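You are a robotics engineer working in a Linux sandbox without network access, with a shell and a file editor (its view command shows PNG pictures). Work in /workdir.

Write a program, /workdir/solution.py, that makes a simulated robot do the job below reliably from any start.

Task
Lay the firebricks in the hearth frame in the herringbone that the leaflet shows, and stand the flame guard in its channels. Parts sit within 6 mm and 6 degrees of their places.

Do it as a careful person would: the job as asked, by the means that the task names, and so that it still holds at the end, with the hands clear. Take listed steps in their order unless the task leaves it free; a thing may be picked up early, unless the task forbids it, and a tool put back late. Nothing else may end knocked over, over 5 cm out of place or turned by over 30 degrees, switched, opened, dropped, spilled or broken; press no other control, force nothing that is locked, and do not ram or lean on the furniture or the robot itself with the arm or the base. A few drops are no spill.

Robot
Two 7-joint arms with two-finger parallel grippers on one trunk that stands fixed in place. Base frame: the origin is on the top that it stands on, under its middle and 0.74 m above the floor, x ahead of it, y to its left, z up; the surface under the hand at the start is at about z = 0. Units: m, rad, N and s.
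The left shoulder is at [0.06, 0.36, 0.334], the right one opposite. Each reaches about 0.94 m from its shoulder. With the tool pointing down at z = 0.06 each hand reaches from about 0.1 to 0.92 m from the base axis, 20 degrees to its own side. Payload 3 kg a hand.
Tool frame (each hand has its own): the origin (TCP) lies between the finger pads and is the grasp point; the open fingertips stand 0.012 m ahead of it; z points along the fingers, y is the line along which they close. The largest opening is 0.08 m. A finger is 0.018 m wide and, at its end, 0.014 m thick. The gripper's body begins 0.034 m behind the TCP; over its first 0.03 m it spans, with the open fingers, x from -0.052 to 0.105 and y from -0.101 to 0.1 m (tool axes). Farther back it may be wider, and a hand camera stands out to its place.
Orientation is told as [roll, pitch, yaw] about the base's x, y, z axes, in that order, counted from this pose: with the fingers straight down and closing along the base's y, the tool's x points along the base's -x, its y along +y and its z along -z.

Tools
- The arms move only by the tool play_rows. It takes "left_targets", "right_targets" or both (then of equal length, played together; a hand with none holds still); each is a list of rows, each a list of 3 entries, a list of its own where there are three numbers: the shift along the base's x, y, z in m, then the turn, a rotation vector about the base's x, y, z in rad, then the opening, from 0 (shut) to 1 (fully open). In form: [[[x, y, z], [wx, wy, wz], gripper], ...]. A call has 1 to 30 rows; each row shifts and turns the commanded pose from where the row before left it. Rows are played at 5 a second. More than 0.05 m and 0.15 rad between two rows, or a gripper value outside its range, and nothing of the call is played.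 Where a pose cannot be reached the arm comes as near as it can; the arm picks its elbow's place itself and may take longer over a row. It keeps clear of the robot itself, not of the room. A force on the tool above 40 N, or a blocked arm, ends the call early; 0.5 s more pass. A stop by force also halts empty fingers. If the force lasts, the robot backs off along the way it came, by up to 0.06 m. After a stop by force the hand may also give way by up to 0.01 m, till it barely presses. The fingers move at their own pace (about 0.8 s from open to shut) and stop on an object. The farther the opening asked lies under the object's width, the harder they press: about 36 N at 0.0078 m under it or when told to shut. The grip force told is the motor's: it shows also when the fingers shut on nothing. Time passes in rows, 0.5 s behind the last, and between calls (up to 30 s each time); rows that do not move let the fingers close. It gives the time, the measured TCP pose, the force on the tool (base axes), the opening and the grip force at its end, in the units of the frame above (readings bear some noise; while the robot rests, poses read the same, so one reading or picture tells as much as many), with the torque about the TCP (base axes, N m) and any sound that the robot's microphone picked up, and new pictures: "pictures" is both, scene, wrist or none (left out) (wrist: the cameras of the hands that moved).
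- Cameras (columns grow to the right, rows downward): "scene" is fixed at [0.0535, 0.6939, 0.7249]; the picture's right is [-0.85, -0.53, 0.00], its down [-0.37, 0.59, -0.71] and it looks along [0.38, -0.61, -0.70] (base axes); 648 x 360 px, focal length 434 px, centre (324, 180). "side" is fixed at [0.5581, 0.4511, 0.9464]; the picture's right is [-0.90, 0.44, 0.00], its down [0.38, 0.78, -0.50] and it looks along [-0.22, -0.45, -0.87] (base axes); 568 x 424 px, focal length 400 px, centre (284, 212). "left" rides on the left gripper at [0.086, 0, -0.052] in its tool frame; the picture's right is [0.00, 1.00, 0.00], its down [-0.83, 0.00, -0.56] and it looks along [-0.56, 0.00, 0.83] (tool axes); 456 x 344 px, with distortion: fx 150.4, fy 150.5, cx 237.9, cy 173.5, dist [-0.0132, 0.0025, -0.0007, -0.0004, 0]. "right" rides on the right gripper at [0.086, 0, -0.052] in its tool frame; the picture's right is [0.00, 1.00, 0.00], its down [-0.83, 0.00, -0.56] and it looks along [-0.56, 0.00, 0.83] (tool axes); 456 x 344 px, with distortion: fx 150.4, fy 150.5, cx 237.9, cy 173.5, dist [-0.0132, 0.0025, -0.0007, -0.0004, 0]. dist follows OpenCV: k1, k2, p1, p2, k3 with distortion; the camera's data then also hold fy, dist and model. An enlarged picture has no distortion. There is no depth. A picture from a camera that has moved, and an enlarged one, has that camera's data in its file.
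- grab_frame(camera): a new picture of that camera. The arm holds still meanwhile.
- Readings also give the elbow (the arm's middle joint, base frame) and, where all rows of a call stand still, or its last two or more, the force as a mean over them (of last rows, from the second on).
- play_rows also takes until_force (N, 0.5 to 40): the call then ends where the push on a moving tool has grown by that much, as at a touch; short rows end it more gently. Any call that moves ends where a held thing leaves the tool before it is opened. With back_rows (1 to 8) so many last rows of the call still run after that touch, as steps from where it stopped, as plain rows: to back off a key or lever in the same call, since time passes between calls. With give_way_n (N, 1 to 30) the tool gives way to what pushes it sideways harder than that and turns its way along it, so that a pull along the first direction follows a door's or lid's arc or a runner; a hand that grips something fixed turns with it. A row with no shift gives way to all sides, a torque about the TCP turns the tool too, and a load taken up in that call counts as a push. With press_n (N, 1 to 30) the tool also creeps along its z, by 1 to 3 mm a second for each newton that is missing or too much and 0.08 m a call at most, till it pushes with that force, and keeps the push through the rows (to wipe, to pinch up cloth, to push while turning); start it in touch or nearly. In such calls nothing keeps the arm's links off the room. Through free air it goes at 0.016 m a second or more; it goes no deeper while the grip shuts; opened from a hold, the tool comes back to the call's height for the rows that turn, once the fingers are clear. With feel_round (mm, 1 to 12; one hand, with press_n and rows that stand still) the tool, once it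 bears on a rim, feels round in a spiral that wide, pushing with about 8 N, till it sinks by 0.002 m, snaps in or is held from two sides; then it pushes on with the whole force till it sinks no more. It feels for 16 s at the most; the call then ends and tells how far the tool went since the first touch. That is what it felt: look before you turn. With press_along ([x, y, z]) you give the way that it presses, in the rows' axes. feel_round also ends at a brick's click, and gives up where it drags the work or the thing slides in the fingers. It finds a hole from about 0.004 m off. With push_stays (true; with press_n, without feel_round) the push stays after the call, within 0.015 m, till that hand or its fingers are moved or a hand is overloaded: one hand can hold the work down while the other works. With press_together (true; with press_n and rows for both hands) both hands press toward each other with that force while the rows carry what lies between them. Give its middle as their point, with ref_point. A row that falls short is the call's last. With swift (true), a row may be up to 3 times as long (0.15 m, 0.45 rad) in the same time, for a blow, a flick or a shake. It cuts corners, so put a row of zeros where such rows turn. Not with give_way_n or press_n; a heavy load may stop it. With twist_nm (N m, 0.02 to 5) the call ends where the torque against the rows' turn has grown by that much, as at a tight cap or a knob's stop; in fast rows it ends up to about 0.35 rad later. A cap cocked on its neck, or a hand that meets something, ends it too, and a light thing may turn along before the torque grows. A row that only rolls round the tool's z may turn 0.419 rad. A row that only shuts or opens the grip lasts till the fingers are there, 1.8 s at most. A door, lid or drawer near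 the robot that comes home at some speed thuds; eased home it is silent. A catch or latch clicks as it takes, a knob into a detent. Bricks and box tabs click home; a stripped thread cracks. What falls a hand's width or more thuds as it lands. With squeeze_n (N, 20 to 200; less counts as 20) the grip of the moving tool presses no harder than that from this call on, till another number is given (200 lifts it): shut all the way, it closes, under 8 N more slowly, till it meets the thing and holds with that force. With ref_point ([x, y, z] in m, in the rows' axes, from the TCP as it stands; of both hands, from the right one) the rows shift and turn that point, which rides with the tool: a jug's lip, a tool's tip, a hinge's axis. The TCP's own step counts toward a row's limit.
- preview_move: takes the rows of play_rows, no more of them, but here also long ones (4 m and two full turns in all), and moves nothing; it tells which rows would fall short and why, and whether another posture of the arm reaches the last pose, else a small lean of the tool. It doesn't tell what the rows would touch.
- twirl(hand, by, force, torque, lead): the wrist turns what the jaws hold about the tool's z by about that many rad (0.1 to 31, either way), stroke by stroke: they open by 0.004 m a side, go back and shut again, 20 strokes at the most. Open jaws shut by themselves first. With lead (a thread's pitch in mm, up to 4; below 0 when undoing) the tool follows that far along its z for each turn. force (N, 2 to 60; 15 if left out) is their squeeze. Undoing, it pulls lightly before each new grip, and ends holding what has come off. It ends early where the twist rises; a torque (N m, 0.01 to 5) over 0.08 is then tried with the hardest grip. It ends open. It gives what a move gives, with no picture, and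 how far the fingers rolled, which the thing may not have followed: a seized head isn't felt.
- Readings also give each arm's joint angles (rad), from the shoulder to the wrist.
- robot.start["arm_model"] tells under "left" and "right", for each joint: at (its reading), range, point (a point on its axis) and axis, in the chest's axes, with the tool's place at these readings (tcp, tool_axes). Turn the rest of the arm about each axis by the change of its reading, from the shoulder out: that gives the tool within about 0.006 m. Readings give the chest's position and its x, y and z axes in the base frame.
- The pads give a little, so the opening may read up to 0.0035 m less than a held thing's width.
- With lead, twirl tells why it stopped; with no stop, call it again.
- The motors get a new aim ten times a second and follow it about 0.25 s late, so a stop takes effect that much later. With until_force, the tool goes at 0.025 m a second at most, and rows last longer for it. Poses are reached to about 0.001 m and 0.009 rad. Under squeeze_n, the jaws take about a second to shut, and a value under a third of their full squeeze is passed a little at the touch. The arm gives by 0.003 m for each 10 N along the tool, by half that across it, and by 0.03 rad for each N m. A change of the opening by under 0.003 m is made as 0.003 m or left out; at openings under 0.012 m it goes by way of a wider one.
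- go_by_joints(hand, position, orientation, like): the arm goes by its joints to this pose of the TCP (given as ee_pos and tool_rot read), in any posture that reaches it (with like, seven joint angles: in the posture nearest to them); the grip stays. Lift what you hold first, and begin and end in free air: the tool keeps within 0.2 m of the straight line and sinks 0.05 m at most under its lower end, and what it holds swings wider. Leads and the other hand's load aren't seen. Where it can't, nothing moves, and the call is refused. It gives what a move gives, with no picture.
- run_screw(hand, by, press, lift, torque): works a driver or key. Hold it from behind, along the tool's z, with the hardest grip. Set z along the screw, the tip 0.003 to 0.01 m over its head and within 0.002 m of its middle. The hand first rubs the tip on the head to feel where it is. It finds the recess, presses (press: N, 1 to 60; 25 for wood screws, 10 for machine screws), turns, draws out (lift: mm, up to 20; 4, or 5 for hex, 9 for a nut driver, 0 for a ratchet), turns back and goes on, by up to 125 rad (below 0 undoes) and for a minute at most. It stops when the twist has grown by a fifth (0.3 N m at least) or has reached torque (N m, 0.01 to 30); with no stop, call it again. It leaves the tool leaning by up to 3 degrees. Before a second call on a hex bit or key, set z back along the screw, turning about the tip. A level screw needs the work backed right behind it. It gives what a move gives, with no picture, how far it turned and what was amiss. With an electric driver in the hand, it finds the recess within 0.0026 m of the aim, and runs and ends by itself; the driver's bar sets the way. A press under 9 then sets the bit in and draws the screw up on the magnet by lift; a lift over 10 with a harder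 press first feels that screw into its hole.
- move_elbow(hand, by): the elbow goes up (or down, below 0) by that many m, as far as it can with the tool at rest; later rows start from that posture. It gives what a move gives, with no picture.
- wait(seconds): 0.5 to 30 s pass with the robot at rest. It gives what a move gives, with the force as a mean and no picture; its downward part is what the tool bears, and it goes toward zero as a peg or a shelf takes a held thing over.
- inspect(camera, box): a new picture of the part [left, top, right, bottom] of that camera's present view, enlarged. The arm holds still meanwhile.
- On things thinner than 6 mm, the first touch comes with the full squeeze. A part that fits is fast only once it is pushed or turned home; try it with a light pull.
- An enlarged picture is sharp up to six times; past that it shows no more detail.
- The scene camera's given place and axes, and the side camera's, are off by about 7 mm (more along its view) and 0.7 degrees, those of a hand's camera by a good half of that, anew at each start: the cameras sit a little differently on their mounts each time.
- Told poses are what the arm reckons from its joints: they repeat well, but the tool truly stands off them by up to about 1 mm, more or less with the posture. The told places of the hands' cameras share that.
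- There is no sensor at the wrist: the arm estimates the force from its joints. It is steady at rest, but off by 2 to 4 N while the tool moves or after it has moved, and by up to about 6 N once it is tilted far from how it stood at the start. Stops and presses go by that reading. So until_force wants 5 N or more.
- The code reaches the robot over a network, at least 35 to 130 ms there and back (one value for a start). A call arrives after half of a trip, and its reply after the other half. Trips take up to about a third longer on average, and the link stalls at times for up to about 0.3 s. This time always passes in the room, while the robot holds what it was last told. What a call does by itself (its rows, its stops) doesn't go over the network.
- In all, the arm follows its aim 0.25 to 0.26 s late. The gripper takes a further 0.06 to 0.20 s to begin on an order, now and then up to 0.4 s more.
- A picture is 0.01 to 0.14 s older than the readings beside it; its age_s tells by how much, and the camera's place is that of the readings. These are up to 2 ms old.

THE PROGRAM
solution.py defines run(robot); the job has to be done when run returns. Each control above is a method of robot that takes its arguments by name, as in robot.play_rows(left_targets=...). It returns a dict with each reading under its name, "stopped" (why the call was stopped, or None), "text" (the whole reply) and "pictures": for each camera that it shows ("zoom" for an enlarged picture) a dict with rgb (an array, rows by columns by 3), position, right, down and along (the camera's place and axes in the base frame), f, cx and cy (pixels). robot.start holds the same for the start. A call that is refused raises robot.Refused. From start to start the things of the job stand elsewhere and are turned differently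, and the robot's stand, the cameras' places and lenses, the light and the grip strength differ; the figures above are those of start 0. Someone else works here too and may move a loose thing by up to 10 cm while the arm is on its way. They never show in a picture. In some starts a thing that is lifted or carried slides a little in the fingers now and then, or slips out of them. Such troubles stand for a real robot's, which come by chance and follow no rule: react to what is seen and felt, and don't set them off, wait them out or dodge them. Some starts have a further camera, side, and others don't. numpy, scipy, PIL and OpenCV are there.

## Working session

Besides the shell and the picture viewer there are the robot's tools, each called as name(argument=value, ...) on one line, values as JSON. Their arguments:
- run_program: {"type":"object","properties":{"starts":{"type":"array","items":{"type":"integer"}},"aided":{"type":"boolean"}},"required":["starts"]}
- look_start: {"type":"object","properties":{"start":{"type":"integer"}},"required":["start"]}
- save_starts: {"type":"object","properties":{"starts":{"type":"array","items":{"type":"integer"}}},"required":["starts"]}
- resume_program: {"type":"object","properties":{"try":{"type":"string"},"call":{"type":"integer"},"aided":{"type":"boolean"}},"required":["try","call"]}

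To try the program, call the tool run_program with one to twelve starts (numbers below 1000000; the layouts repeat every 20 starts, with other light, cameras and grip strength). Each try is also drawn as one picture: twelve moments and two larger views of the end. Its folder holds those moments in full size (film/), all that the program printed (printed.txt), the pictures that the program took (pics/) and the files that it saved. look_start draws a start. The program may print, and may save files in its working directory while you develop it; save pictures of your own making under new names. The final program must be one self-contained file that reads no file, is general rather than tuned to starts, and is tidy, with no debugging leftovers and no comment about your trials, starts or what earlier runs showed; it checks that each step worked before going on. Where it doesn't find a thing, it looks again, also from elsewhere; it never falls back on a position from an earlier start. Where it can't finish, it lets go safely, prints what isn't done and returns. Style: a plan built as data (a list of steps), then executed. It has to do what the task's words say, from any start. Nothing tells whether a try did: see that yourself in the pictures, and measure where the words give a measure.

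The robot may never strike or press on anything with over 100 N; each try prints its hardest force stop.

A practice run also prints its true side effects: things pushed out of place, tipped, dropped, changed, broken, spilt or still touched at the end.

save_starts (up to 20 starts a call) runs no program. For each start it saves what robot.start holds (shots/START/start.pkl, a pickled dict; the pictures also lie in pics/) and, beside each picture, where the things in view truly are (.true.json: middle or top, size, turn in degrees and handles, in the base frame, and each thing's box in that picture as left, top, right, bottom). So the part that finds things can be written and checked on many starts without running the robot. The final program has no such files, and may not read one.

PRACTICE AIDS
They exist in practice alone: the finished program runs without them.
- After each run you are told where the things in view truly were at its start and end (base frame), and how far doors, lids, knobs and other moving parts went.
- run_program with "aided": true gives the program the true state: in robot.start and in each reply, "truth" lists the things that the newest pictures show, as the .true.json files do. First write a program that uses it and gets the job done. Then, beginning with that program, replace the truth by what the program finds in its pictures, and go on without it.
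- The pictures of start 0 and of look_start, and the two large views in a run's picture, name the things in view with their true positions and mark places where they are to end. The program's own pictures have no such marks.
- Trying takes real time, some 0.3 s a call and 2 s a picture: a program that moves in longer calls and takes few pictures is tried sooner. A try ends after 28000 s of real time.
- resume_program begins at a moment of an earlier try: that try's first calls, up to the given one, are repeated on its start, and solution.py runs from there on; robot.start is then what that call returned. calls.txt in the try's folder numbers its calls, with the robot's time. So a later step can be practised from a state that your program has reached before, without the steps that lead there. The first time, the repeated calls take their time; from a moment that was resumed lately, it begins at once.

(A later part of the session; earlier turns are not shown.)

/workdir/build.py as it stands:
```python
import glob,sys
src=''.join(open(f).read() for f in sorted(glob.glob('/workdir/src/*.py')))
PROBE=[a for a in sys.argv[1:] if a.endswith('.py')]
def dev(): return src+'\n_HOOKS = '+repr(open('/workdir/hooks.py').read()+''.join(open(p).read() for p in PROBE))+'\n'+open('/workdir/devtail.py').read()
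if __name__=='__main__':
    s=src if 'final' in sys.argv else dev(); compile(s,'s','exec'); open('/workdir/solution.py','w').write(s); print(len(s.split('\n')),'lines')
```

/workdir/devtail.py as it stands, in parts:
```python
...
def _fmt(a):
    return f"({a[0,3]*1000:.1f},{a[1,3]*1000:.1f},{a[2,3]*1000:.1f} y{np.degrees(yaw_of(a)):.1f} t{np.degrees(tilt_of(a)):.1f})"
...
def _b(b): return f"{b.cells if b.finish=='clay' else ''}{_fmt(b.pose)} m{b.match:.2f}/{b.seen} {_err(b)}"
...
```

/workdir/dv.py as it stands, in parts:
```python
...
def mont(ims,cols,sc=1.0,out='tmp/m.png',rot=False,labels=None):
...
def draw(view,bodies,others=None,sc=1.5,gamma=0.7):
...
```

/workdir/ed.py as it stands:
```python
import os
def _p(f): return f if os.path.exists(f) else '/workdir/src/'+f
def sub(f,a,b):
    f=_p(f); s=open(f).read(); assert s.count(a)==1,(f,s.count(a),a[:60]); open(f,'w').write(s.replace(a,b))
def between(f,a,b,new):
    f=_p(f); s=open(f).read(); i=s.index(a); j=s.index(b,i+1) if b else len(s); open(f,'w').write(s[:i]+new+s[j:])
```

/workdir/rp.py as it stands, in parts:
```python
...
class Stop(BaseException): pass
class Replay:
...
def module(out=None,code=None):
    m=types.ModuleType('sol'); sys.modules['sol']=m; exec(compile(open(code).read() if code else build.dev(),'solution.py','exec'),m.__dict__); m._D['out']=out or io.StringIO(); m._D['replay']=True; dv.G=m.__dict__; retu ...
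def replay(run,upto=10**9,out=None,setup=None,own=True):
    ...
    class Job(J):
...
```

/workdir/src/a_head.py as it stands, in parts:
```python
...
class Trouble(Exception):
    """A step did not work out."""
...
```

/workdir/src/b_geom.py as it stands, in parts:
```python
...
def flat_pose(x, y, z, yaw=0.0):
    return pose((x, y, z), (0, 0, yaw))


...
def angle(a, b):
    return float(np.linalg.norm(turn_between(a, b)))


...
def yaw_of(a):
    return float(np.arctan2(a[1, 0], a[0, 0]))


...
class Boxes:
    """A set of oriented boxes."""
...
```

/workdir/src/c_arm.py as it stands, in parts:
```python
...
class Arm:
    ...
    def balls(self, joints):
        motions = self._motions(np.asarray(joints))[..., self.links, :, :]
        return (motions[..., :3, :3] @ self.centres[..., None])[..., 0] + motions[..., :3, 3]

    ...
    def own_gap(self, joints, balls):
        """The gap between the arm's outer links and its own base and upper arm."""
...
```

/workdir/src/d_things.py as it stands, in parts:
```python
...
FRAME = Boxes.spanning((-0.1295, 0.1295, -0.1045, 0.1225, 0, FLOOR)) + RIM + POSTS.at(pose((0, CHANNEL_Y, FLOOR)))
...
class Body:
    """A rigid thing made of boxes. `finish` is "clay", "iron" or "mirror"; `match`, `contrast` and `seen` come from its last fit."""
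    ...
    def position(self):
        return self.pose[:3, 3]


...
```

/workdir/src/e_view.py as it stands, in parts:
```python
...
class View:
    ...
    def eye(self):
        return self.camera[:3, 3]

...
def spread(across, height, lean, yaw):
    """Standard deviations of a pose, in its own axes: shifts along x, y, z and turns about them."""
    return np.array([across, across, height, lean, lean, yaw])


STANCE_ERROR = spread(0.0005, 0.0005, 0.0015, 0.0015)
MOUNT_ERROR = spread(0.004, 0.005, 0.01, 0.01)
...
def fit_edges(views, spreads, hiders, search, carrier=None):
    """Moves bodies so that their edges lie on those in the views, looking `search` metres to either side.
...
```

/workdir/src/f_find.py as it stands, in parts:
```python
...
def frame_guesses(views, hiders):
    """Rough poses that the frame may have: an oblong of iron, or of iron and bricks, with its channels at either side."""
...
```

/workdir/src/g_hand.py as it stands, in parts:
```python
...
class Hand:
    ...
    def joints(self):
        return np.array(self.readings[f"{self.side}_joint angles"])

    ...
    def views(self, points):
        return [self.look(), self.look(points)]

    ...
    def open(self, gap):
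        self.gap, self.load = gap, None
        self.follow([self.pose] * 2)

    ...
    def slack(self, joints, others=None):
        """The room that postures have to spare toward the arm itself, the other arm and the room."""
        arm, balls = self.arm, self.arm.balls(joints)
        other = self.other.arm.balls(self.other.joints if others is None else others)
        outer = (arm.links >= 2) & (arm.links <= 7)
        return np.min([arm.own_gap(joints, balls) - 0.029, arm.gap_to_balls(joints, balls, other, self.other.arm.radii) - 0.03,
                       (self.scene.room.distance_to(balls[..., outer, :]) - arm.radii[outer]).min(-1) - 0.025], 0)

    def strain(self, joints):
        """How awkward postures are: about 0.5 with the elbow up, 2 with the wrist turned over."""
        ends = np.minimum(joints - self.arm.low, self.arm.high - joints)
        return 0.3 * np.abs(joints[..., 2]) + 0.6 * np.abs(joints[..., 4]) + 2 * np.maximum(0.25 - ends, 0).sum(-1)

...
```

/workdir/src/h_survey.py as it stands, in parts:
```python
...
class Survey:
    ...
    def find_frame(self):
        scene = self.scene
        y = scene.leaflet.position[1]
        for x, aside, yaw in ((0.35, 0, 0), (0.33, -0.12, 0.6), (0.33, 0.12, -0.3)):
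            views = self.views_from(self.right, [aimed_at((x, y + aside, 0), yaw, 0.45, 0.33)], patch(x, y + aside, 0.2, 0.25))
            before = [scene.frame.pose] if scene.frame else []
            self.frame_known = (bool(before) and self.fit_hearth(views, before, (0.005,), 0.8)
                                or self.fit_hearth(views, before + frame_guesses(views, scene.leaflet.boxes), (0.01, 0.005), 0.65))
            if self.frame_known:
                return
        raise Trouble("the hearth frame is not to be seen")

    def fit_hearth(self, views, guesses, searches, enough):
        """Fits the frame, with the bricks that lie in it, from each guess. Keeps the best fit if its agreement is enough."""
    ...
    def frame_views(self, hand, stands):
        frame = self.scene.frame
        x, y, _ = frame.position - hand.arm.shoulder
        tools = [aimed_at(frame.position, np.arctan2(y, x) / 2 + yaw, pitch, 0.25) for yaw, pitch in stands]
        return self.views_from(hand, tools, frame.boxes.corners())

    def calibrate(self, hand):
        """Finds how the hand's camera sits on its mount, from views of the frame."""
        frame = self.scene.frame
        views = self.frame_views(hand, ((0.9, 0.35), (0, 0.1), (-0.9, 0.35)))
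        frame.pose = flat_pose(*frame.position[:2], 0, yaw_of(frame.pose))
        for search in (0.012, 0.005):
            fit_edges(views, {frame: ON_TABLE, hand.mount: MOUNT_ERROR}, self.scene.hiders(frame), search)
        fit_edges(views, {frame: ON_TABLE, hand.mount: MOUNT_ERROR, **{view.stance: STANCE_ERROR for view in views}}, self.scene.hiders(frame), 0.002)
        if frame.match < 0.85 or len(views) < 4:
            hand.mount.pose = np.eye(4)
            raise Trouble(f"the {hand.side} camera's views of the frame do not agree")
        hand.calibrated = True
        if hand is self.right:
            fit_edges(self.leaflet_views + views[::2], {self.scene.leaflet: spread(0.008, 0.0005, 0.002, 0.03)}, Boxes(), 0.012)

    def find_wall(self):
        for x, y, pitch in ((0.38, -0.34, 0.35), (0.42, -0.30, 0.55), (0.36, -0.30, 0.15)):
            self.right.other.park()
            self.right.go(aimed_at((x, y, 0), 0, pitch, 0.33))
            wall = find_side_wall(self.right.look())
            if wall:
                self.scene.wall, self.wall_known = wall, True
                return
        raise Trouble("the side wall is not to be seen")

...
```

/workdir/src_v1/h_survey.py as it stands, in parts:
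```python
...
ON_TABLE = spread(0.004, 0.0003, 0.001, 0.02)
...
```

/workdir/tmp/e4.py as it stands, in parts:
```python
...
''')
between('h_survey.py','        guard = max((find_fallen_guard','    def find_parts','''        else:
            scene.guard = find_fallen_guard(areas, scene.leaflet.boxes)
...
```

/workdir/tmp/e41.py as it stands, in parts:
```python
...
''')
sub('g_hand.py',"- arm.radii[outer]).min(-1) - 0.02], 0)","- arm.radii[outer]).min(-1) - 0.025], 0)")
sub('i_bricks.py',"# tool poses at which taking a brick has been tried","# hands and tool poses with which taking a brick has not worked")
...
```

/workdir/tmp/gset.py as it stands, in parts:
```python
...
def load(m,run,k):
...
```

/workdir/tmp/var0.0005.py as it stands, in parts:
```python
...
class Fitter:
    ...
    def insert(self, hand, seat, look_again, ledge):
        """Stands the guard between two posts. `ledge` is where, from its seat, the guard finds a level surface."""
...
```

run_program(starts=[49,50,51,52,53,54], aided=true)

```text
start 49: the program ran to its end; ended at 213 s after 181 calls; force stops 0; side effects: none; picture: runs/031_start49/film.png
truly, at the start (base frame, m): hearth frame middle [0.349, 0.064, 0.015], turned -17.0 degrees; long firebrick middle [0.232, -0.391, 0.019], turned -14.0 degrees; square firebrick middle [0.434, -0.351, 0.019], turned 9.0 degrees; long firebrick middle [0.368, -0.225, 0.019], turned 34.0 degrees; square firebrick middle [0.342, -0.352, 0.019], turned -58.0 degrees; long firebrick middle [0.223, -0.308, 0.019], turned 0.0 degrees; long firebrick middle [0.203, -0.16, 0.018], turned -5.0 degrees; long firebrick middle [0.345, 0.299, 0.019], turned -90.0 degrees; long firebrick middle [0.345, 0.431, 0.019], turned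 -90.0 degrees; long firebrick middle [0.207, 0.282, 0.018], turned -126.0 degrees; square firebrick middle [0.21, 0.402, 0.018], turned -40.0 degrees; square firebrick middle [0.529, 0.399, 0.019], turned 156.0 degrees; long firebrick middle [0.434, 0.506, 0.018], turned -113.0 degrees; flame guard middle [0.51, -0.265, 0.038], turned -90.0 degrees; firebrick hearth leaflet middle [0.641, 0.05, 0.133], turned -90.0 degrees; parts board middle [0.375, 0.365, 0.004], turned -90.0 degrees
truly, at the end (base frame, m): hearth frame middle [0.349, 0.064, 0.015], turned -17.0 degrees; long firebrick middle [0.232, -0.391, 0.019], turned -14.0 degrees; square firebrick middle [0.434, -0.351, 0.019], turned 9.0 degrees; long firebrick middle [0.368, -0.225, 0.019], turned 34.0 degrees; square firebrick middle [0.342, -0.352, 0.019], turned -58.0 degrees; long firebrick middle [0.223, -0.308, 0.019], turned 0.0 degrees; long firebrick middle [0.203, -0.16, 0.018], turned -5.0 degrees; long firebrick middle [0.345, 0.299, 0.019], turned -90.0 degrees; long firebrick middle [0.345, 0.431, 0.019], turned -90.0 degrees; long firebrick middle [0.207, 0.282, 0.018], turned -126.0 degrees; square firebrick middle [0.21, 0.402, 0.018], turned -40.0 degrees; square firebrick middle [0.529, 0.399, 0.019], turned 156.0 degrees; long firebrick middle [0.434, 0.506, 0.018], turned -113.0 degrees; flame guard middle [0.51, -0.265, 0.038], turned -90.0 degrees; parts board middle [0.375, 0.365, 0.004], turned -90.0 degrees
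calibrate the left camera: the left camera's views of the frame do not agree
calibrate the left camera: the left camera's views of the frame do not agree
calibrate the left camera: the left camera's views of the frame do not agree
calibrate the left camera: the left camera's views of the frame do not agree
calibrate the left camera: the left camera's views of the frame do not agree
calibrate the left camera: the left camera's views of the frame do not agree
Not done: calibrate the left camera, calibrate the right camera, find the side wall, find the parts, make room for the hand, lay brick 1, lay brick 2, lay brick 3, lay brick 4, lay brick 5, lay brick 6, lay brick 7, lay brick 8, lay brick 9, lay brick 10, lay brick 11, lay brick 12, stand the guard, check the hearth

start 50: the program ran to its end; ended at 917 s after 660 calls; force stops 0; side effects: none; picture: runs/031_start50/film.png
truly, at the start (base frame, m): hearth frame middle [0.327, -0.034, 0.015], turned -176.0 degrees; long firebrick middle [0.342, -0.417, 0.019], turned 94.0 degrees; square firebrick middle [0.434, -0.484, 0.019], turned 44.0 degrees; long firebrick middle [0.345, -0.299, 0.019], turned -90.0 degrees; square firebrick middle [0.221, -0.371, 0.019], turned -37.0 degrees; long firebrick middle [0.229, -0.501, 0.018], turned -120.0 degrees; long firebrick middle [0.205, -0.227, 0.017], turned 134.0 degrees; long firebrick middle [0.345, 0.199, 0.019], turned -90.0 degrees; long firebrick middle [0.303, 0.329, 0.019], turned 41.0 degrees; long firebrick middle [0.211, 0.206, 0.019], turned 44.0 degrees; square firebrick middle [0.546, 0.219, 0.017], turned -138.0 degrees; square firebrick middle [0.432, 0.25, 0.019], turned 83.0 degrees; long firebrick middle [0.507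, 0.364, 0.019], turned 88.0 degrees; flame guard middle [0.51, -0.365, 0.038], turned -90.0 degrees; firebrick hearth leaflet middle [0.641, -0.05, 0.133], turned -90.0 degrees; parts board middle [0.375, -0.365, 0.017], turned -90.0 degrees
truly, at the end (base frame, m): hearth frame middle [0.327, -0.034, 0.015], turned -176.0 degrees; long firebrick middle [0.379, -0.073, 0.015], turned -86.0 degrees; square firebrick middle [0.332, -0.1, 0.015], turned 94.0 degrees; long firebrick middle [0.272, 0.022, 0.015], turned -85.0 degrees; square firebrick middle [0.431, -0.092, 0.015], turned 95.0 degrees; long firebrick middle [0.256, -0.105, 0.015], turned -176.0 degrees; long firebrick middle [0.303, -0.053, 0.015], turned -175.0 degrees; long firebrick middle [0.226, -0.03, 0.015], turned -86.0 degrees; long firebrick middle [0.349, 0.001, 0.015], turned 4.0 degrees; long firebrick middle [0.425, -0.018, 0.015], turned -86.0 degrees; square firebrick middle [0.22, 0.044, 0.015], turned -176.0 degrees; square firebrick middle [0.32, 0.049, 0.015], turned 5.0 degrees; long firebrick middle [0.396, 0.056, 0.015], turned 5.0 degrees; flame guard middle [0.334, -0.14, 0.034], turned -176.0 degrees; parts board middle [0.375, -0.365, 0.017], turned -90.0 degrees
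lay brick 5: the brick is not where it was
lay brick 7: dropped
lay brick 11: dropped
stand the guard: dropped
The hearth is finished.

start 51: the program ran to its end; ended at 1172 s after 793 calls; force stops 0; side effects: none; picture: runs/031_start51/film.png
truly, at the start (base frame, m): hearth frame middle [0.343, -0.041, 0.015], turned -85.0 degrees; long firebrick middle [0.284, -0.486, 0.019], turned 40.0 degrees; square firebrick middle [0.361, -0.381, 0.019], turned -15.0 degrees; long firebrick middle [0.328, -0.273, 0.019], turned -54.0 degrees; square firebrick middle [0.46, -0.39, 0.019], turned -133.0 degrees; long firebrick middle [0.226, -0.394, 0.019], turned 1.0 degrees; long firebrick middle [0.216, -0.257, 0.019], turned -78.0 degrees; long firebrick middle [0.36, 0.192, 0.019], turned -3.0 degrees; long firebrick middle [0.387, 0.369, 0.019], turned 71.0 degrees; long firebrick middle [0.234, 0.215, 0.019], turned -52.0 degrees; square firebrick middle [0.48, 0.297, 0.019], turned -152.0 degrees; square firebrick middle [0.489, 0.382, 0.019], turned 42.0 degrees; long firebrick middle [0.257, 0.331, 0.019], turned -92.0 degrees; flame guard middle [0.51, -0.365, 0.038], turned -90.0 degrees; firebrick hearth leaflet middle [0.641, -0.05, 0.133], turned -90.0 degrees; parts board middle [0.37, 0.261, 0.004], turned -92.0 degrees
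truly, at the end (base frame, m): hearth frame middle [0.343, -0.041, 0.015], turned -85.0 degrees; long firebrick middle [0.415, -0.11, 0.015], turned -86.0 degrees; square firebrick middle [0.408, -0.036, 0.015], turned 4.0 degrees; long firebrick middle [0.253, 0.026, 0.015], turned -86.0 degrees; square firebrick middle [0.401, 0.065, 0.015], turned -85.0 degrees; long firebrick middle [0.325, 0.058, 0.015], turned 5.0 degrees; long firebrick middle [0.38, 0.012, 0.015], turned 4.0 degrees; long firebrick middle [0.288, -0.096, 0.015], turned 4.0 degrees; long firebrick middle [0.342, -0.142, 0.015], turned -175.0 degrees; long firebrick middle [0.307, -0.018, 0.015], turned -86.0 degrees; square firebrick middle [0.268, -0.147, 0.015], turned -175.0 degrees; square firebrick middle [0.259, -0.049, 0.015], turned 4.0 degrees; long firebrick middle [0.36, -0.064, 0.015], turned 94.0 degrees; flame guard middle [0.448, -0.032, 0.034], turned 95.0 degrees; parts board middle [0.376, -0.365, 0.017], turned -90.0 degrees
lay brick 7: dropped
lay brick 7: the left arm fell short
find the frame: the left arm fell short
lay brick 10: dropped
lay brick 12: the right hand has lost what it held
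stand the guard: dropped
stand the guard: the right hand has lost what it held
The hearth is finished.

start 52: the program ran to its end; ended at 920 s after 705 calls; force stops 0; side effects: none; picture: runs/031_start52/film.png
truly, at the start (base frame, m): hearth frame middle [0.351, -0.074, 0.015], turned -90.0 degrees; long firebrick middle [0.344, -0.482, 0.019], turned -90.0 degrees; square firebrick middle [0.408, -0.447, 0.019], turned 173.0 degrees; long firebrick middle [0.343, -0.35, 0.019], turned -90.0 degrees; square firebrick middle [0.405, -0.368, 0.019], turned -86.0 degrees; long firebrick middle [0.234, -0.552, 0.018], turned 68.0 degrees; long firebrick middle [0.239, -0.301, 0.019], turned 64.0 degrees; long firebrick middle [0.403, 0.208, 0.019], turned 160.0 degrees; long firebrick middle [0.324, 0.311, 0.019], turned -87.0 degrees; long firebrick middle [0.219, 0.216, 0.019], turned 74.0 degrees; square firebrick middle [0.235, 0.321, 0.019], turned -61.0 degrees; square firebrick middle [0.542, 0.192, 0.016], turned 148.0 degrees; long firebrick middle [0.464, 0.352, 0.019], turned -172.0 degrees; flame guard middle [0.509, -0.415, 0.038], turned -90.0 degrees; firebrick hearth leaflet middle [0.641, -0.1, 0.133], turned -90.0 degrees; parts board middle [0.357, 0.246, 0.004], turned -87.0 degrees
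truly, at the end (base frame, m): hearth frame middle [0.351, -0.074, 0.015], turned -90.0 degrees; long firebrick middle [0.391, -0.024, 0.015], turned 0.0 degrees; square firebrick middle [0.416, -0.074, 0.015], turned -180.0 degrees; long firebrick middle [0.342, -0.175, 0.015], turned 0.0 degrees; square firebrick middle [0.267, -0.075, 0.015], turned -90.0 degrees; long firebrick middle [0.417, -0.15, 0.015], turned -90.0 degrees; long firebrick middle [0.367, -0.099, 0.015], turned 90.0 degrees; long firebrick middle [0.266, 0.001, 0.015], turned 90.0 degrees; long firebrick middle [0.316, -0.049, 0.015], turned -90.0 degrees; long firebrick middle [0.34, 0.027, 0.015], turned 0.0 degrees; square firebrick middle [0.416, 0.027, 0.015], turned -179.0 degrees; square firebrick middle [0.267, -0.175, 0.015], turned 90.0 degrees; long firebrick middle [0.292, -0.124, 0.015], turned -180.0 degrees; flame guard middle [0.457, -0.073, 0.034], turned 90.0 degrees; parts board middle [0.374, -0.416, 0.017], turned -90.0 degrees
lay brick 1: the brick is not where it was
lay brick 7: dropped
lay brick 10: dropped
stand the guard: dropped
The hearth is finished.

start 53: the program ran to its end; ended at 917 s after 674 calls; force stops 0; side effects: none; picture: runs/031_start53/film.png
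truly, at the start (base frame, m): hearth frame middle [0.328, -0.034, 0.015], turned 178.0 degrees; long firebrick middle [0.341, -0.441, 0.019], turned -86.0 degrees; square firebrick middle [0.424, -0.419, 0.019], turned -86.0 degrees; long firebrick middle [0.331, -0.309, 0.019], turned -86.0 degrees; square firebrick middle [0.433, -0.327, 0.019], turned -38.0 degrees; long firebrick middle [0.276, -0.48, 0.019], turned 94.0 degrees; long firebrick middle [0.232, -0.282, 0.019], turned 158.0 degrees; long firebrick middle [0.538, 0.273, 0.019], turned 159.0 degrees; long firebrick middle [0.393, 0.247, 0.019], turned -9.0 degrees; long firebrick middle [0.21, 0.233, 0.018], turned -133.0 degrees; square firebrick middle [0.491, 0.171, 0.019], turned 77.0 degrees; square firebrick middle [0.379, 0.386, 0.019], turned 115.0 degrees; long firebrick middle [0.213, 0.356, 0.019], turned -157.0 degrees; flame guard middle [0.501, -0.364, 0.038], turned -86.0 degrees; firebrick hearth leaflet middle [0.641, -0.05, 0.133], turned -90.0 degrees; parts board middle [0.375, 0.265, 0.004], turned -90.0 degrees
truly, at the end (base frame, m): hearth frame middle [0.328, -0.034, 0.015], turned 178.0 degrees; long firebrick middle [0.429, -0.028, 0.015], turned 87.0 degrees; square firebrick middle [0.327, -0.098, 0.015], turned -3.0 degrees; long firebrick middle [0.228, -0.02, 0.015], turned 88.0 degrees; square firebrick middle [0.425, -0.104, 0.015], turned -2.0 degrees; long firebrick middle [0.376, -0.077, 0.015], turned -93.0 degrees; long firebrick middle [0.354, 0.0, 0.015], turned 178.0 degrees; long firebrick middle [0.281, 0.028, 0.015], turned -93.0 degrees; long firebrick middle [0.407, 0.047, 0.015], turned -3.0 degrees; long firebrick middle [0.251, -0.097, 0.015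], turned -2.0 degrees; square firebrick middle [0.332, 0.05, 0.015], turned 88.0 degrees; square firebrick middle [0.231, 0.055, 0.015], turned 87.0 degrees; long firebrick middle [0.303, -0.048, 0.015], turned 178.0 degrees; flame guard middle [0.324, -0.14, 0.034], turned -2.0 degrees; parts board middle [0.366, -0.373, 0.017], turned -86.0 degrees
lay brick 7: dropped
lay brick 10: dropped
lay brick 11: dropped
stand the guard: dropped
The hearth is finished.

start 54: the program ran to its end; ended at 935 s after 674 calls; force stops 0; side effects: none; picture: runs/031_start54/film.png
truly, at the start (base frame, m): hearth frame middle [0.396, -0.047, 0.015], turned 178.0 degrees; long firebrick middle [0.345, -0.431, 0.019], turned -90.0 degrees; square firebrick middle [0.436, -0.362, 0.019], turned 105.0 degrees; long firebrick middle [0.345, -0.299, 0.019], turned -90.0 degrees; square firebrick middle [0.444, -0.485, 0.019], turned -174.0 degrees; long firebrick middle [0.207, -0.498, 0.017], turned -62.0 degrees; long firebrick middle [0.209, -0.254, 0.018], turned 89.0 degrees; long firebrick middle [0.338, 0.185, 0.019], turned 116.0 degrees; long firebrick middle [0.312, 0.377, 0.019], turned -6.0 degrees; long firebrick middle [0.211, 0.148, 0.019], turned -81.0 degrees; square firebrick middle [0.49, 0.4, 0.015], turned -146.0 degrees; square firebrick middle [0.502, 0.284, 0.019], turned -60.0 degrees; long firebrick middle [0.212, 0.286, 0.019], turned -150.0 degrees; flame guard middle [0.51, -0.365, 0.038], turned -90.0 degrees; parts board middle [0.375, -0.365, 0.017], turned -90.0 degrees; firebrick hearth leaflet middle [0.641, -0.05, 0.133], turned -90.0 degrees
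truly, at the end (base frame, m): hearth frame middle [0.369, -0.047, 0.015], turned 178.0 degrees; long firebrick middle [0.468, -0.04, 0.015], turned 89.0 degrees; square firebrick middle [0.271, 0.04, 0.015], turned 180.0 degrees; long firebrick middle [0.269, -0.035, 0.015], turned -92.0 degrees; square firebrick middle [0.371, 0.038, 0.015], turned -92.0 degrees; long firebrick middle [0.291, -0.111, 0.015], turned -2.0 degrees; long firebrick middle [0.343, -0.061, 0.015], turned 178.0 degrees; long firebrick middle [0.446, 0.036, 0.015], turned -1.0 degrees; long firebrick middle [0.32, 0.014, 0.015], turned -92.0 degrees; long firebrick middle [0.393, -0.012, 0.015], turned 178.0 degrees; square firebrick middle [0.466, -0.115, 0.015], turned 178.0 degrees; square firebrick middle [0.367, -0.113, 0.015], turned -92.0 degrees; long firebrick middle [0.417, -0.088, 0.015], turned 89.0 degrees; flame guard middle [0.365, -0.153, 0.034], turned -2.0 degrees; parts board middle [0.374, -0.365, 0.017], turned -90.0 degrees
lay brick 7: dropped
lay brick 11: dropped
lay brick 12: dropped
stand the guard: dropped
The hearth is finished.
```

```bash
cd /workdir && python sc.py 031; head -30 runs/031_start49/out.txt | cut -c1-230; grep -n -B6 -A3 "fell short" runs/031_start51/out.txt | cut -c1-250
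```

```text
031_start49 BAD cells 0 max 26.9mm 41deg z4 guard [297.8  73.    0. ] calls 181 t 213 Not done: calibrate the left camera, cal
031_start50 OK  cells 20 max 2.1mm 1deg z0 guard [0.5 0.  0. ] calls 660 t 917 The hearth is finished.
031_start51 OK  cells 20 max 1.2mm 1deg z0 guard [0.6 0.  0. ] calls 793 t 1172 The hearth is finished.
031_start52 OK  cells 20 max 2.2mm 1deg z0 guard [  1.   0. 180.] calls 705 t 920 The hearth is finished.
031_start53 OK  cells 20 max 2.4mm 1deg z0 guard [0.3 0.  0. ] calls 674 t 917 The hearth is finished.
031_start54 OK  cells 20 max 2.9mm 2deg z0 guard [0.3 0.  0. ] calls 674 t 935 The hearth is finished.
[1] swing True left -> [-0.1 -0.7  0.1  2.4  0.   1.4 -0. ] off 0.004 2s
[5] read_leaflet (549.8,44.2,0.0 y0.4 t0.0) m0.00/0 err[200.8 -19.8 -15. ] 17.4/0.0 8s
[17] find_frame (352.9,65.1,-0.8 y163.2 t0.1) m0.87/190 err[ 1.3 -7.5 -0.8] 0.2/0.1 22s
[19] swing True right -> [-0.1 -0.7  0.1  2.4  0.   1.4 -0. ] off 0.005 5s
[31] calibrate TROUBLE the left camera's views of the frame do not agree
[32] swing True left -> [-0.1 -0.7  0.1  2.4  0.   1.4 -0. ] off 0.012 2s
[44] find_frame (352.9,65.7,-0.6 y163.2 t0.0) m0.86/188 err[ 1.3 -6.9 -0.6] 0.2/0.0 27s
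[46] swing True right -> [-0.1 -0.7  0.1  2.4  0.   1.4 -0. ] off 0.008 3s
[58] calibrate TROUBLE the left camera's views of the frame do not agree
[59] swing True left -> [-0.1 -0.7  0.1  2.4  0.   1.4 -0. ] off 0.005 2s
[71] find_frame (353.1,65.8,-0.3 y163.2 t0.0) m0.86/189 err[ 1.5 -6.8 -0.3] 0.2/0.0 19s
[73] swing True right -> [-0.1 -0.7  0.1  2.4  0.   1.4 -0. ] off 0.007 2s
[85] calibrate TROUBLE the left camera's views of the frame do not agree
[86] swing True left -> [-0.1 -0.7  0.1  2.4  0.   1.4 -0. ] off 0.005 2s
[98] find_frame (353.0,65.7,-0.4 y163.2 t0.0) m0.90/189 err[ 1.4 -6.9 -0.4] 0.2/0.0 24s
[100] swing True right -> [-0.1 -0.7  0.1  2.4  0.   1.4 -0. ] off 0.008 3s
[112] calibrate TROUBLE the left camera's views of the frame do not agree
[113] swing True left -> [-0.1 -0.7  0.1  2.4  0.   1.4 -0. ] off 0.004 2s
[125] find_frame (353.1,65.5,-0.6 y163.1 t0.0) m0.89/189 err[ 1.5 -7.1 -0.6] 0.1/0.0 22s
[127] swing True right -> [-0.1 -0.7  0.1  2.4  0.   1.4 -0. ] off 0.010 3s
[139] calibrate TROUBLE the left camera's views of the frame do not agree
[140] swing True left -> [-0.1 -0.7  0.1  2.4  0.   1.4 -0. ] off 0.005 2s
[152] find_frame (353.0,65.5,-0.6 y163.2 t0.0) m0.88/189 err[ 1.4 -7.2 -0.6] 0.2/0.0 21s
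[154] swing True right -> [-0.1 -0.7  0.1  2.4  0.   1.4 -0. ] off 0.008 3s
[166] calibrate TROUBLE the left camera's views of the frame do not agree
[167] swing True left -> [-0.1 -0.7  0.1  2.4  0.   1.4 -0. ] off 0.007 2s
[179] find_frame (353.0,65.7,-0.5 y163.2 t0.0) m0.89/188 err[ 1.4 -7.  -0.5] 0.2/0.0 22s
[181] swing True right -> [-0.1 -0.7  0.1  2.4  0.   1.4 -0. ] off 0.008 3s
105-      (460.6,-389.3,19.4 y47.6 t1.2) 1 m0.99
106-      (361.8,-381.2,20.5 y74.6 t3.3) 1 m0.97
107-      (292.6,-431.9,29.6 y35.8 t7.9) 2 m0.92
108-      (256.8,333.7,18.9 y87.9 t0.6) 2 m1.00 39s
109-[280] lay ==== the long brick at column 1, row 2
110-[280] choose left cost 0.88 room 7.8 brick (292.6,-431.9,29.6 y-144.2 t7.9) tool (-30.0,0.0,15.0 y180.0 t0.0) aside 0 10s
111:[288] take TROUBLE the left arm fell short
112:[288] lay TROUBLE the left arm fell short
113:[291] swing TROUBLE the left arm fell short
114:[291] find_frame TROUBLE the left arm fell short
115-[298] swing True left -> [-0.1 -0.7  0.1  2.4  0.   1.4 -0. ] off 0.023 7s
116-[302] find_frame (334.7,-42.4,-0.0 y-85.2 t0.1) m0.86/149 err[ 0.7 -0.6 -0. ] -0.2/0.1 11s
117-[319] swing True right -> [-0.1 -0.7  0.1  2.4  0.   1.4 -0. ] off 0.026 2s
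```

```bash
cd /workdir && cat > tmp/t73.py <<'EOF'
import sys; sys.path.insert(0,'/workdir')
import numpy as np, rp
class Done(BaseException): pass
box={}
def setup(m):
    fe=m.fit_edges
    def f(views,spreads,hiders,search,carrier=None):
        fe(views,spreads,hiders,search,carrier)
        if any(isinstance(p,m.Correction) for p in spreads):
            fr=[p for p in spreads if isinstance(p,m.Body)][0]; print(search,m._b(fr),m._fmt(views[0].mount.pose),len(views))
            if search==0.002:
                rp.mont([rp.draw(v,[fr],hiders,1.0) for v in views],3); raise rp.Stop()
    m.fit_edges=f
m,J=rp.replay('runs/031_start49',setup=setup)
EOF
python tmp/t73.py
```

```text
0.012 (352.3,66.0,0.4 y162.6 t0.0) m0.77/999 err[ 0.6 -6.5  0.4] -0.4/0.0 (-5.5,-0.2,1.6 y0.5 t0.9) 6
0.005 (352.2,66.1,0.6 y162.5 t0.1) m0.77/999 err[ 0.5 -6.5  0.6] -0.5/0.1 (-6.2,-0.2,1.3 y0.7 t1.0) 6
0.002 (351.9,66.2,0.7 y162.4 t0.1) m0.79/990 err[ 0.2 -6.4  0.7] -0.6/0.1 (-2.9,1.2,0.8 y0.4 t0.4) 6
```

View /workdir/tmp/m.png

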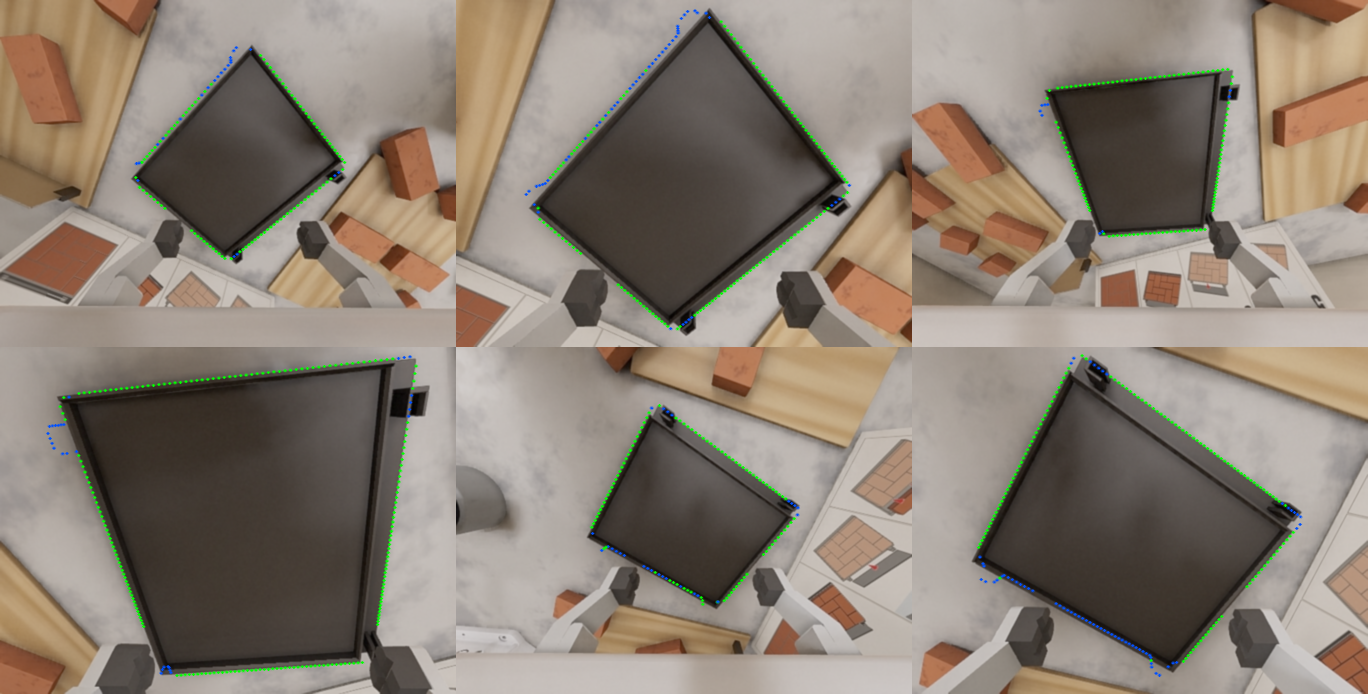

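```bash
cd /workdir && grep -h "\] calibrate" runs/02[0-9]_*/out.txt runs/03*/out.txt | grep -v TROUBLE | cut -c1-170 | sort -u | awk '{for(i=1;i<=NF;i++) if($i ~ /^m[01]\./) print substr($i,2,4)}' | sort | uniq -c; grep -n "calibrate" hooks.py | cut -c1-250; python - <<'EOF'
import pickle,numpy as np
np.set_printoptions(precision=3,suppress=True,linewidth=200)
s,log=pickle.load(open('runs/031_start51/log.pkl','rb'))
for k in range(280,298):
    n,a,r=log[k]
    if isinstance(r,str): print(k,n,'REF',r[:200]); continue
    if n=='inspect': continue
    T=a.get('left_targets'); tot=T and np.sum([t[0] for t in T],0)
    print(k,n,len(T or []),tot,{x:v for x,v in a.items() if 'targets' not in x and x!='like'},np.array(r.get('left_ee_pos',[])),np.array(r.get('left_joint angles',[])),r['text'][:160] if n=='preview_move' else r['stopped'], 'NOTE '+r['text'][:300] if 'short' in r['text'] and n!='preview_move' else '')
EOF
```

```text
      1 0.95
      4 0.97
      2 0.98
      3 0.99
     18 1.00
3:_hook(Survey, 'calibrate', lambda r, s, h: f"{h.side} {h.mount.pose[:3,3]*1000} {turn_between(np.eye(4),h.mount.pose)*1000} {_b(s.scene.frame)} leaflet {_fmt(s.scene.leaflet.pose)} {s.scene.leaflet.match:.2f}")
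280 preview_move 24 [ 0.012 -0.705 -0.219] {} [] [] every row is in reach 
281 play_rows 23 [ 0.012 -0.705 -0.184] {} [ 0.316 -0.414  0.08 ] [ 0.997  1.251  0.548  0.853 -0.648  1.037 -1.037] None 
284 preview_move 2 [-0.003  0.001 -0.04 ] {} [] [] every row is in reach 
285 play_rows 4 [-0.004  0.002 -0.022] {} [ 0.313 -0.41   0.057] [ 1.038  1.342  0.548  0.714 -0.62   1.124 -1.101] None 
286 play_rows 7 [ 0.001 -0.002 -0.017] {'until_force': 12} [ 0.314 -0.413  0.041] [ 1.082  1.426  0.538  0.581 -0.609  1.152 -1.133] None 
287 play_rows 2 [0. 0. 0.] {} [ 0.315 -0.417  0.05 ] [ 1.086  1.421  0.538  0.569 -0.609  1.154 -1.136] None 
288 play_rows 2 [0. 0. 0.] {} [ 0.317 -0.419  0.057] [ 1.077  1.396  0.534  0.604 -0.616  1.129 -1.124] None 
289 preview_move 3 [0.   0.   0.03] {} [] [] every row is in reach 
290 play_rows 3 [0.   0.   0.03] {} [ 0.314 -0.413  0.071] [ 1.052  1.342  0.545  0.67  -0.606  1.159 -1.115] None 
291 play_rows 6 [-0.002  0.002  0.04 ] {} [ 0.311 -0.411  0.111] [ 1.019  1.236  0.559  0.78  -0.599  1.171 -1.094] None 
292 preview_move 3 [0.   0.   0.03] {} [] [] every row is in reach 
293 play_rows 3 [0.   0.   0.03] {} [ 0.311 -0.411  0.141] [ 1.016  1.192  0.565  0.784 -0.586  1.211 -1.098] None 
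294 go_by_joints 0 None {'hand': 'left', 'position': [0.31858015927803984, -0.29521460218316786, 0.08236535552085192], 'orientation': [-0.54037978653384, -0.08276954015987048, -1.9694471834684286]} [ 0.319 -0.295  0.082] [ 0.724  1.19   0.67   1.016 -0.206  1.428 -0.789] None 
295 go_by_joints 0 None {'hand': 'left', 'position': [0.48080102853630663, -0.1209571854539051, 0.2600000167889889], 'orientation': [-0.24387970091997924, 0.17067942057534524, -1.4940854230291412]} [ 0.482 -0.121  0.26 ] [ 0.452  0.569  0.48   1.477 -0.145  1.433 -0.532] None 
296 go_by_joints 0 None {'hand': 'left', 'position': [0.5174613502196326, 0.14570471314808536, 0.39757695977406204], 'orientation': [0.020160266585169284, 0.18360615947432946, -0.7490001448432335]} [0.517 0.145 0.398] [ 0.176 -0.065  0.283  1.943 -0.056  1.431 -0.281] None 
297 go_by_joints 0 None {'hand': 'left', 'position': [0.40000011793796697, 0.3601170072066243, 0.450000313408002], 'orientation': [5.838869007974165e-10, -1.13509202037676e-10, -5.939769094895018e-10]} [0.4  0.36 0.45] [-0.047 -0.702  0.035  2.412  0.026  1.426 -0.023] None 
```

```bash
cd /workdir && python - <<'EOF'
import pickle,numpy as np,sys
sys.path.insert(0,'.')
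np.set_printoptions(precision=3,suppress=True,linewidth=200)
s,log=pickle.load(open('runs/031_start51/log.pkl','rb'))
for k in (285,286,287,288,290):
    r=log[k][2]; print(k,r['left_wrist_force'],r['left_opening'],r['left_elbow'],r['left_tool_rot'],r['clock'], [l for l in r['text'].split('\n') if 'left_' not in l and 'right_' not in l][:4])
import rp,glob
m=rp.module()
class R: start=s
J=m.Job(R); L=J.hands[0]; L.readings.update(log[286][2]); q=L.joints; b=L.arm.balls(q)
print('own',L.arm.own_gap(q,b),'slack',L.slack(q),'strain',L.strain(q))
# lowest elbow angles in all runs with low TCP
Q=[]
for f in sorted(glob.glob('runs/0[23]*/log.pkl')):
    _,lg=pickle.load(open(f,'rb'))
    for n,a,r in lg:
        if n=='play_rows' and not isinstance(r,str):
            for sd in('left','right'):
                if sd+'_targets' in a and r[sd+'_ee_pos'][2]<0.06: Q.append((r[sd+'_joint angles'][3],f[5:16],sd,*r[sd+'_ee_pos'][:2]))
Q.sort(); seen=set()
for q in Q:
    key=(q[1],q[2],round(q[3],1),round(q[4],1))
    if key not in seen and len(seen)<14: seen.add(key); print(q)
print(np.percentile([q[0] for q in Q],[1,5,20,50]))
EOF
sed -n 1,75p src/c_arm.py
```

```text
285 [0.2, -2.2, 0.1] 0.061 [0.1871, 0.0591, 0.3371] [0.075, 0.005, -2.534] 376.2 ['clock: 376.2', "left joints allow a turn about the tool's z of: [2.618, -3.316]", 'chest position: [0.0001, 0.0001, 0.3339]', 'chest axes: [[1.0, 0.0, 0.0], [0.0, 1.0, 0.0], [0.0, 0.0, 1.0]]']
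286 [-2.6, -2.6, -0.1] 0.061 [0.1741, 0.0549, 0.3101] [0.075, 0.005, -2.534] 378.2 ['clock: 378.2', "left joints allow a turn about the tool's z of: [2.443, -3.316]", 'chest position: [0.0001, 0.0001, 0.3339]', 'chest axes: [[1.0, 0.0, 0.0], [0.0, 1.0, 0.0], [0.0, 0.0, 1.0]]']
287 [-3.6, 1.5, 10.5] 0.0308 [0.173, 0.054, 0.311] [0.089, 0.004, -2.534] 380.1 ['clock: 380.1', "left joints allow a turn about the tool's z of: [2.443, -3.316]", 'chest position: [0.0001, 0.0002, 0.3339]', 'chest axes: [[1.0, 0.0, 0.0001], [0.0, 1.0, -0.0002], [-0.0001, 0.0002, 1.0]]']
288 [-1.9, -4.0, -1.6] 0.0394 [0.1769, 0.0549, 0.3191] [0.107, 0.005, -2.534] 382.6 ['clock: 382.6', "left joints allow a turn about the tool's z of: [0.0, 0.0]", 'chest position: [0.0001, 0.0001, 0.3339]', 'chest axes: [[1.0, 0.0, 0.0], [0.0, 1.0, 0.0], [0.0, 0.0, 1.0]]']
290 [0.2, -2.3, -3.5] 0.0394 [0.1829, 0.057, 0.3372] [0.075, 0.005, -2.533] 384.2 ['clock: 384.2', "left joints allow a turn about the tool's z of: [2.618, -3.316]", 'chest position: [0.0001, 0.0001, 0.3339]', 'chest axes: [[1.0, 0.0, 0.0], [0.0, 1.0, 0.0], [0.0, 0.0, 1.0]]']
own 0.21233516556915077 slack -0.00968806861279043 strain 0.5268
(0.435, '031_start52', 'left', 0.4054, -0.366)
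(0.569, '021_start40', 'left', 0.2285, -0.4377)
(0.569, '031_start51', 'left', 0.3146, -0.4166)
(0.764, '021_start44', 'left', 0.3718, -0.3698)
(0.773, '031_start50', 'left', 0.3419, -0.4146)
(0.775, '028_start48', 'right', 0.228, 0.3584)
(0.789, '031_start50', 'left', 0.2346, -0.377)
(0.827, '031_start53', 'left', 0.3382, -0.4092)
(0.834, '021_start45', 'left', 0.3463, -0.4133)
(0.834, '031_start51', 'left', 0.3654, -0.3678)
(0.836, '028_start46', 'left', 0.3666, -0.3654)
(0.855, '031_start53', 'left', 0.2743, -0.4596)
(0.878, '029_start46', 'left', 0.2431, -0.344)
(0.885, '031_start53', 'right', 0.2293, 0.3633)
[0.8 1.3 2.1 2.4]
# ---------------------------------------------------------------------------------- the arms

FINGERTIP = 0.012
MAX_OPENING = 0.08
HAND_BODY = Boxes.spanning((-0.021, 0.021, -0.101, 0.101, -0.060, -0.034), (-0.031, 0.031, -0.103, 0.103, -0.105, -0.060),
                           (-0.052, -0.028, -0.022, 0.022, -0.090, -0.040), (0.030, 0.080, -0.012, 0.012, -0.105, -0.060),
                           (0.072, 0.112, -0.022, 0.022, -0.088, -0.044))


def finger_boxes(opening):
    """The pads and the shanks of the fingers, in the tool frame."""
    y = opening / 2
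    return Boxes.spanning(*[span for s in (-1, 1) for span in (
        (-0.009, 0.009, s * y, s * (y + 0.014), -0.009, FINGERTIP),
        (-0.011, 0.011, s * (y + 0.003), s * (y + 0.027), -0.034, -0.009))])


def spin(axis, angles):
    """Rotation matrices about one axis."""
    cross = np.cross(np.eye(3), axis)
    angles = np.asarray(angles)[..., None, None]
    return np.eye(3) + np.sin(angles) * cross + (1 - np.cos(angles)) * (cross @ cross)


def angle_about(axis, a, b):
    """The turn about the axis that takes vectors a to vectors b."""
    a, b = a - (a @ axis)[..., None] * axis, b - (b @ axis)[..., None] * axis
    return np.arctan2(np.cross(a, b) @ axis, (a * b).sum(-1))


def two_turns(first, second, a, b, sign):
    """Angles about two perpendicular axes with spin(first) spin(second) a = b; NaN where there are none."""
    rest = (a * a).sum(-1) - (b @ first) ** 2 - (a @ second) ** 2
    rest = sign * np.sqrt(np.where(rest >= 0, rest, np.nan))
    middle = (b @ first)[..., None] * first + (a @ second)[..., None] * second + rest[..., None] * np.cross(first, second)
    return angle_about(first, middle, b), angle_about(second, a, middle)


class Arm:
    """Kinematics of one arm with a spherical shoulder, and its links as strings of balls."""

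    def __init__(self, model, chest):
        self.rest = np.array(model["at"])
        self.low, self.high = np.array(model["range"]).T
        self.points = apply(chest, model["point"])
        self.axes = unit(np.array(model["axis"]) @ chest[:3, :3].T)
        tool = pose(model["tcp"])
        tool[:3, :3] = Rotation.from_matrix(np.array(model["tool_axes"]).T).as_matrix()
        self.tool = chest @ tool
        self.shoulder = self.points[0]
        self.links, self.centres, self.radii = self._balls()

    def _balls(self):
        shoulder, _, upper, elbow, wrist, _, flange = self.points
        axes, ahead = self.axes, self.tool[:3, 2]
        forearm = axes[4] * np.sign(axes[4] @ (wrist - elbow))
        root = wrist - forearm * (forearm @ (wrist - elbow))
        side = -axes[5] * np.sign(axes[5, 1] * shoulder[1])
        head = flange + ahead * (ahead @ (wrist - flange))
        tcp, across, camera = self.tool[:3, 3], self.tool[:3, 1], self.tool[:3, 0]
        strings = [(0, shoulder - 0.30 * UP, shoulder - 0.22 * UP, 0.075, 3), (0, shoulder - 0.18 * UP, shoulder - 0.06 * UP, 0.062, 4),
                   (1, shoulder - 0.07 * axes[1], shoulder + 0.07 * axes[1], 0.062, 3),
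                   (2, shoulder + 0.25 * (upper - shoulder), shoulder + 0.8 * (upper - shoulder), 0.064, 4),
                   (3, elbow - 0.072 * axes[3], elbow + 0.072 * axes[3], 0.062, 3),
                   (4, root + 0.06 * forearm, root + 0.17 * forearm, 0.062, 3),
                   (5, root + 0.22 * forearm + 0.05 * side, wrist + 0.075 * side, 0.045, 4),
                   (6, wrist, head - 0.01 * ahead, 0.058, 3), (7, head + 0.05 * ahead, head + 0.085 * ahead, 0.052, 2),
                   (8, tcp - 0.068 * ahead - 0.075 * across, tcp - 0.068 * ahead + 0.075 * across, 0.04, 5),
                   (8, tcp - 0.066 * ahead - 0.03 * camera, tcp - 0.066 * ahead + 0.09 * camera, 0.03, 4),
                   (8, tcp - 0.008 * ahead - 0.04 * across, tcp - 0.008 * ahead + 0.04 * across, 0.02, 3)]
        balls = [(link, a + t * (b - a), radius) for link, a, b, radius, count in strings for t in np.linspace(0, 1, count)]
        return (np.array(column) for column in zip(*balls))

    def _motions(self, joints):
        """How each link has moved from the rest posture: (..., link, 4, 4)."""
```

```bash
cd /workdir && cat > tmp/e6.py <<'EOF'
import sys; sys.path.insert(0,'.')
from ed import *
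between('h_survey.py','    def calibrate(','    def find_wall','''    def calibrate(self, hand):
        """Finds how the hand's camera sits on its mount, and makes sure which way round the frame lies, from views of the frame."""
        scene, fits = self.scene, []
        views = self.frame_views(hand, ((0.9, 0.35), (0, 0.1), (-0.9, 0.35)))
        stances, hiders = {view.stance: STANCE_ERROR for view in views}, scene.hiders(scene.frame)
        for turn in (np.eye(4), flat_pose(0, 0.012, 0, np.pi)):
            frame = Body(FRAME, flat_pose(*scene.frame.position[:2], 0, yaw_of(scene.frame.pose)) @ turn, "iron")
            for search, more in ((0.012, {}), (0.005, {}), (0.002, stances)):
                fit_edges(views, {frame: ON_TABLE, hand.mount: MOUNT_ERROR, **more}, hiders, search)
            fits.append((frame, hand.mount.pose))
            for correction in (hand.mount, *stances):
                correction.pose = np.eye(4)
        frame, mount = max(fits, key=lambda fit: fit[0].match)
        if frame.match < 0.85 or len(views) < 4:
            raise Trouble(f"the {hand.side} camera's views of the frame do not agree")
        scene.frame, hand.mount.pose, hand.calibrated = frame, mount, True
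        if hand is self.right:
            fit_edges(self.leaflet_views + views[::2], {scene.leaflet: spread(0.008, 0.0005, 0.002, 0.03)}, Boxes(), 0.012)

''')
sub('h_survey.py','''            before = [scene.frame.pose] if scene.frame else []
            self.frame_known = (bool(before) and self.fit_hearth(views, before, (0.005,), 0.8)
                                or self.fit_hearth(views, before + frame_guesses(views, scene.leaflet.boxes), (0.01, 0.005), 0.65))
''','''            before = [scene.frame.pose] if self.left.calibrated else []
            guesses = [guess for guess in frame_guesses(views, scene.leaflet.boxes) if all(angle(guess, old) < np.pi / 2 for old in before)]
            self.frame_known = (bool(before) and self.fit_hearth(views, before, (0.005,), 0.8)
                                or self.fit_hearth(views, before + guesses, (0.01, 0.005), 0.65))
''')
sub('g_hand.py','''"""How awkward postures are: about 0.5 with the elbow up, 2 with the wrist turned over."""''','''"""How awkward postures are: about 0.5 with the elbow up, 1 with the arm stretched, 2 with the wrist turned over."""''')
sub('g_hand.py','''        return 0.3 * np.abs(joints[..., 2]) + 0.6 * np.abs(joints[..., 4]) + 2 * np.maximum(0.25 - ends, 0).sum(-1)''','''        cramp = np.maximum(0.25 - ends, 0).sum(-1) + np.maximum(0.9 - joints[..., 3], 0)
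        return 0.3 * np.abs(joints[..., 2]) + 0.6 * np.abs(joints[..., 4]) + 2 * cramp''')
EOF
python tmp/e6.py && cat > tmp/t74.py <<'EOF'
import sys,glob; sys.path.insert(0,'/workdir')
import numpy as np, rp, io, contextlib
from multiprocessing import Pool
def job(run):
    out=[]
    def setup(m):
        fe=m.fit_edges
        def f(views,spreads,hiders,search,carrier=None):
            fe(views,spreads,hiders,search,carrier)
            if search==0.002 and any(isinstance(p,m.Correction) for p in spreads):
                fr=[p for p in spreads if isinstance(p,m.Body)][0]; out.append(round(fr.match,2))
                if len(out)==4: raise rp.Stop()
        m.fit_edges=f
    with contextlib.redirect_stdout(io.StringIO()): rp.replay(run,setup=setup,own=False)
    return run,out
with Pool(2) as p:
    for r in p.imap(job,sorted(glob.glob('runs/031_*')+glob.glob('runs/028_*'))): print(r,flush=True)
EOF
OMP_NUM_THREADS=1 python tmp/t74.py
```

```text
('runs/028_start42', [1.0, 0.86, 0.99, 0.73])
('runs/028_start46', [1.0, 0.75, 1.0, 0.74])
('runs/028_start47', [1.0, 0.82, 1.0, 0.75])
('runs/028_start48', [1.0, 0.8, 1.0, 0.67])
('runs/031_start49', [0.79, 1.0])
('runs/031_start50', [0.97, 0.75, 1.0, 0.71])
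('runs/031_start51', [0.97, 0.69, 1.0, 0.67])
('runs/031_start52', [0.97, 0.68, 1.0, 0.64])
('runs/031_start53', [0.98, 0.73, 1.0, 0.75])
('runs/031_start54', [0.99, 0.71, 0.99, 0.73])
```

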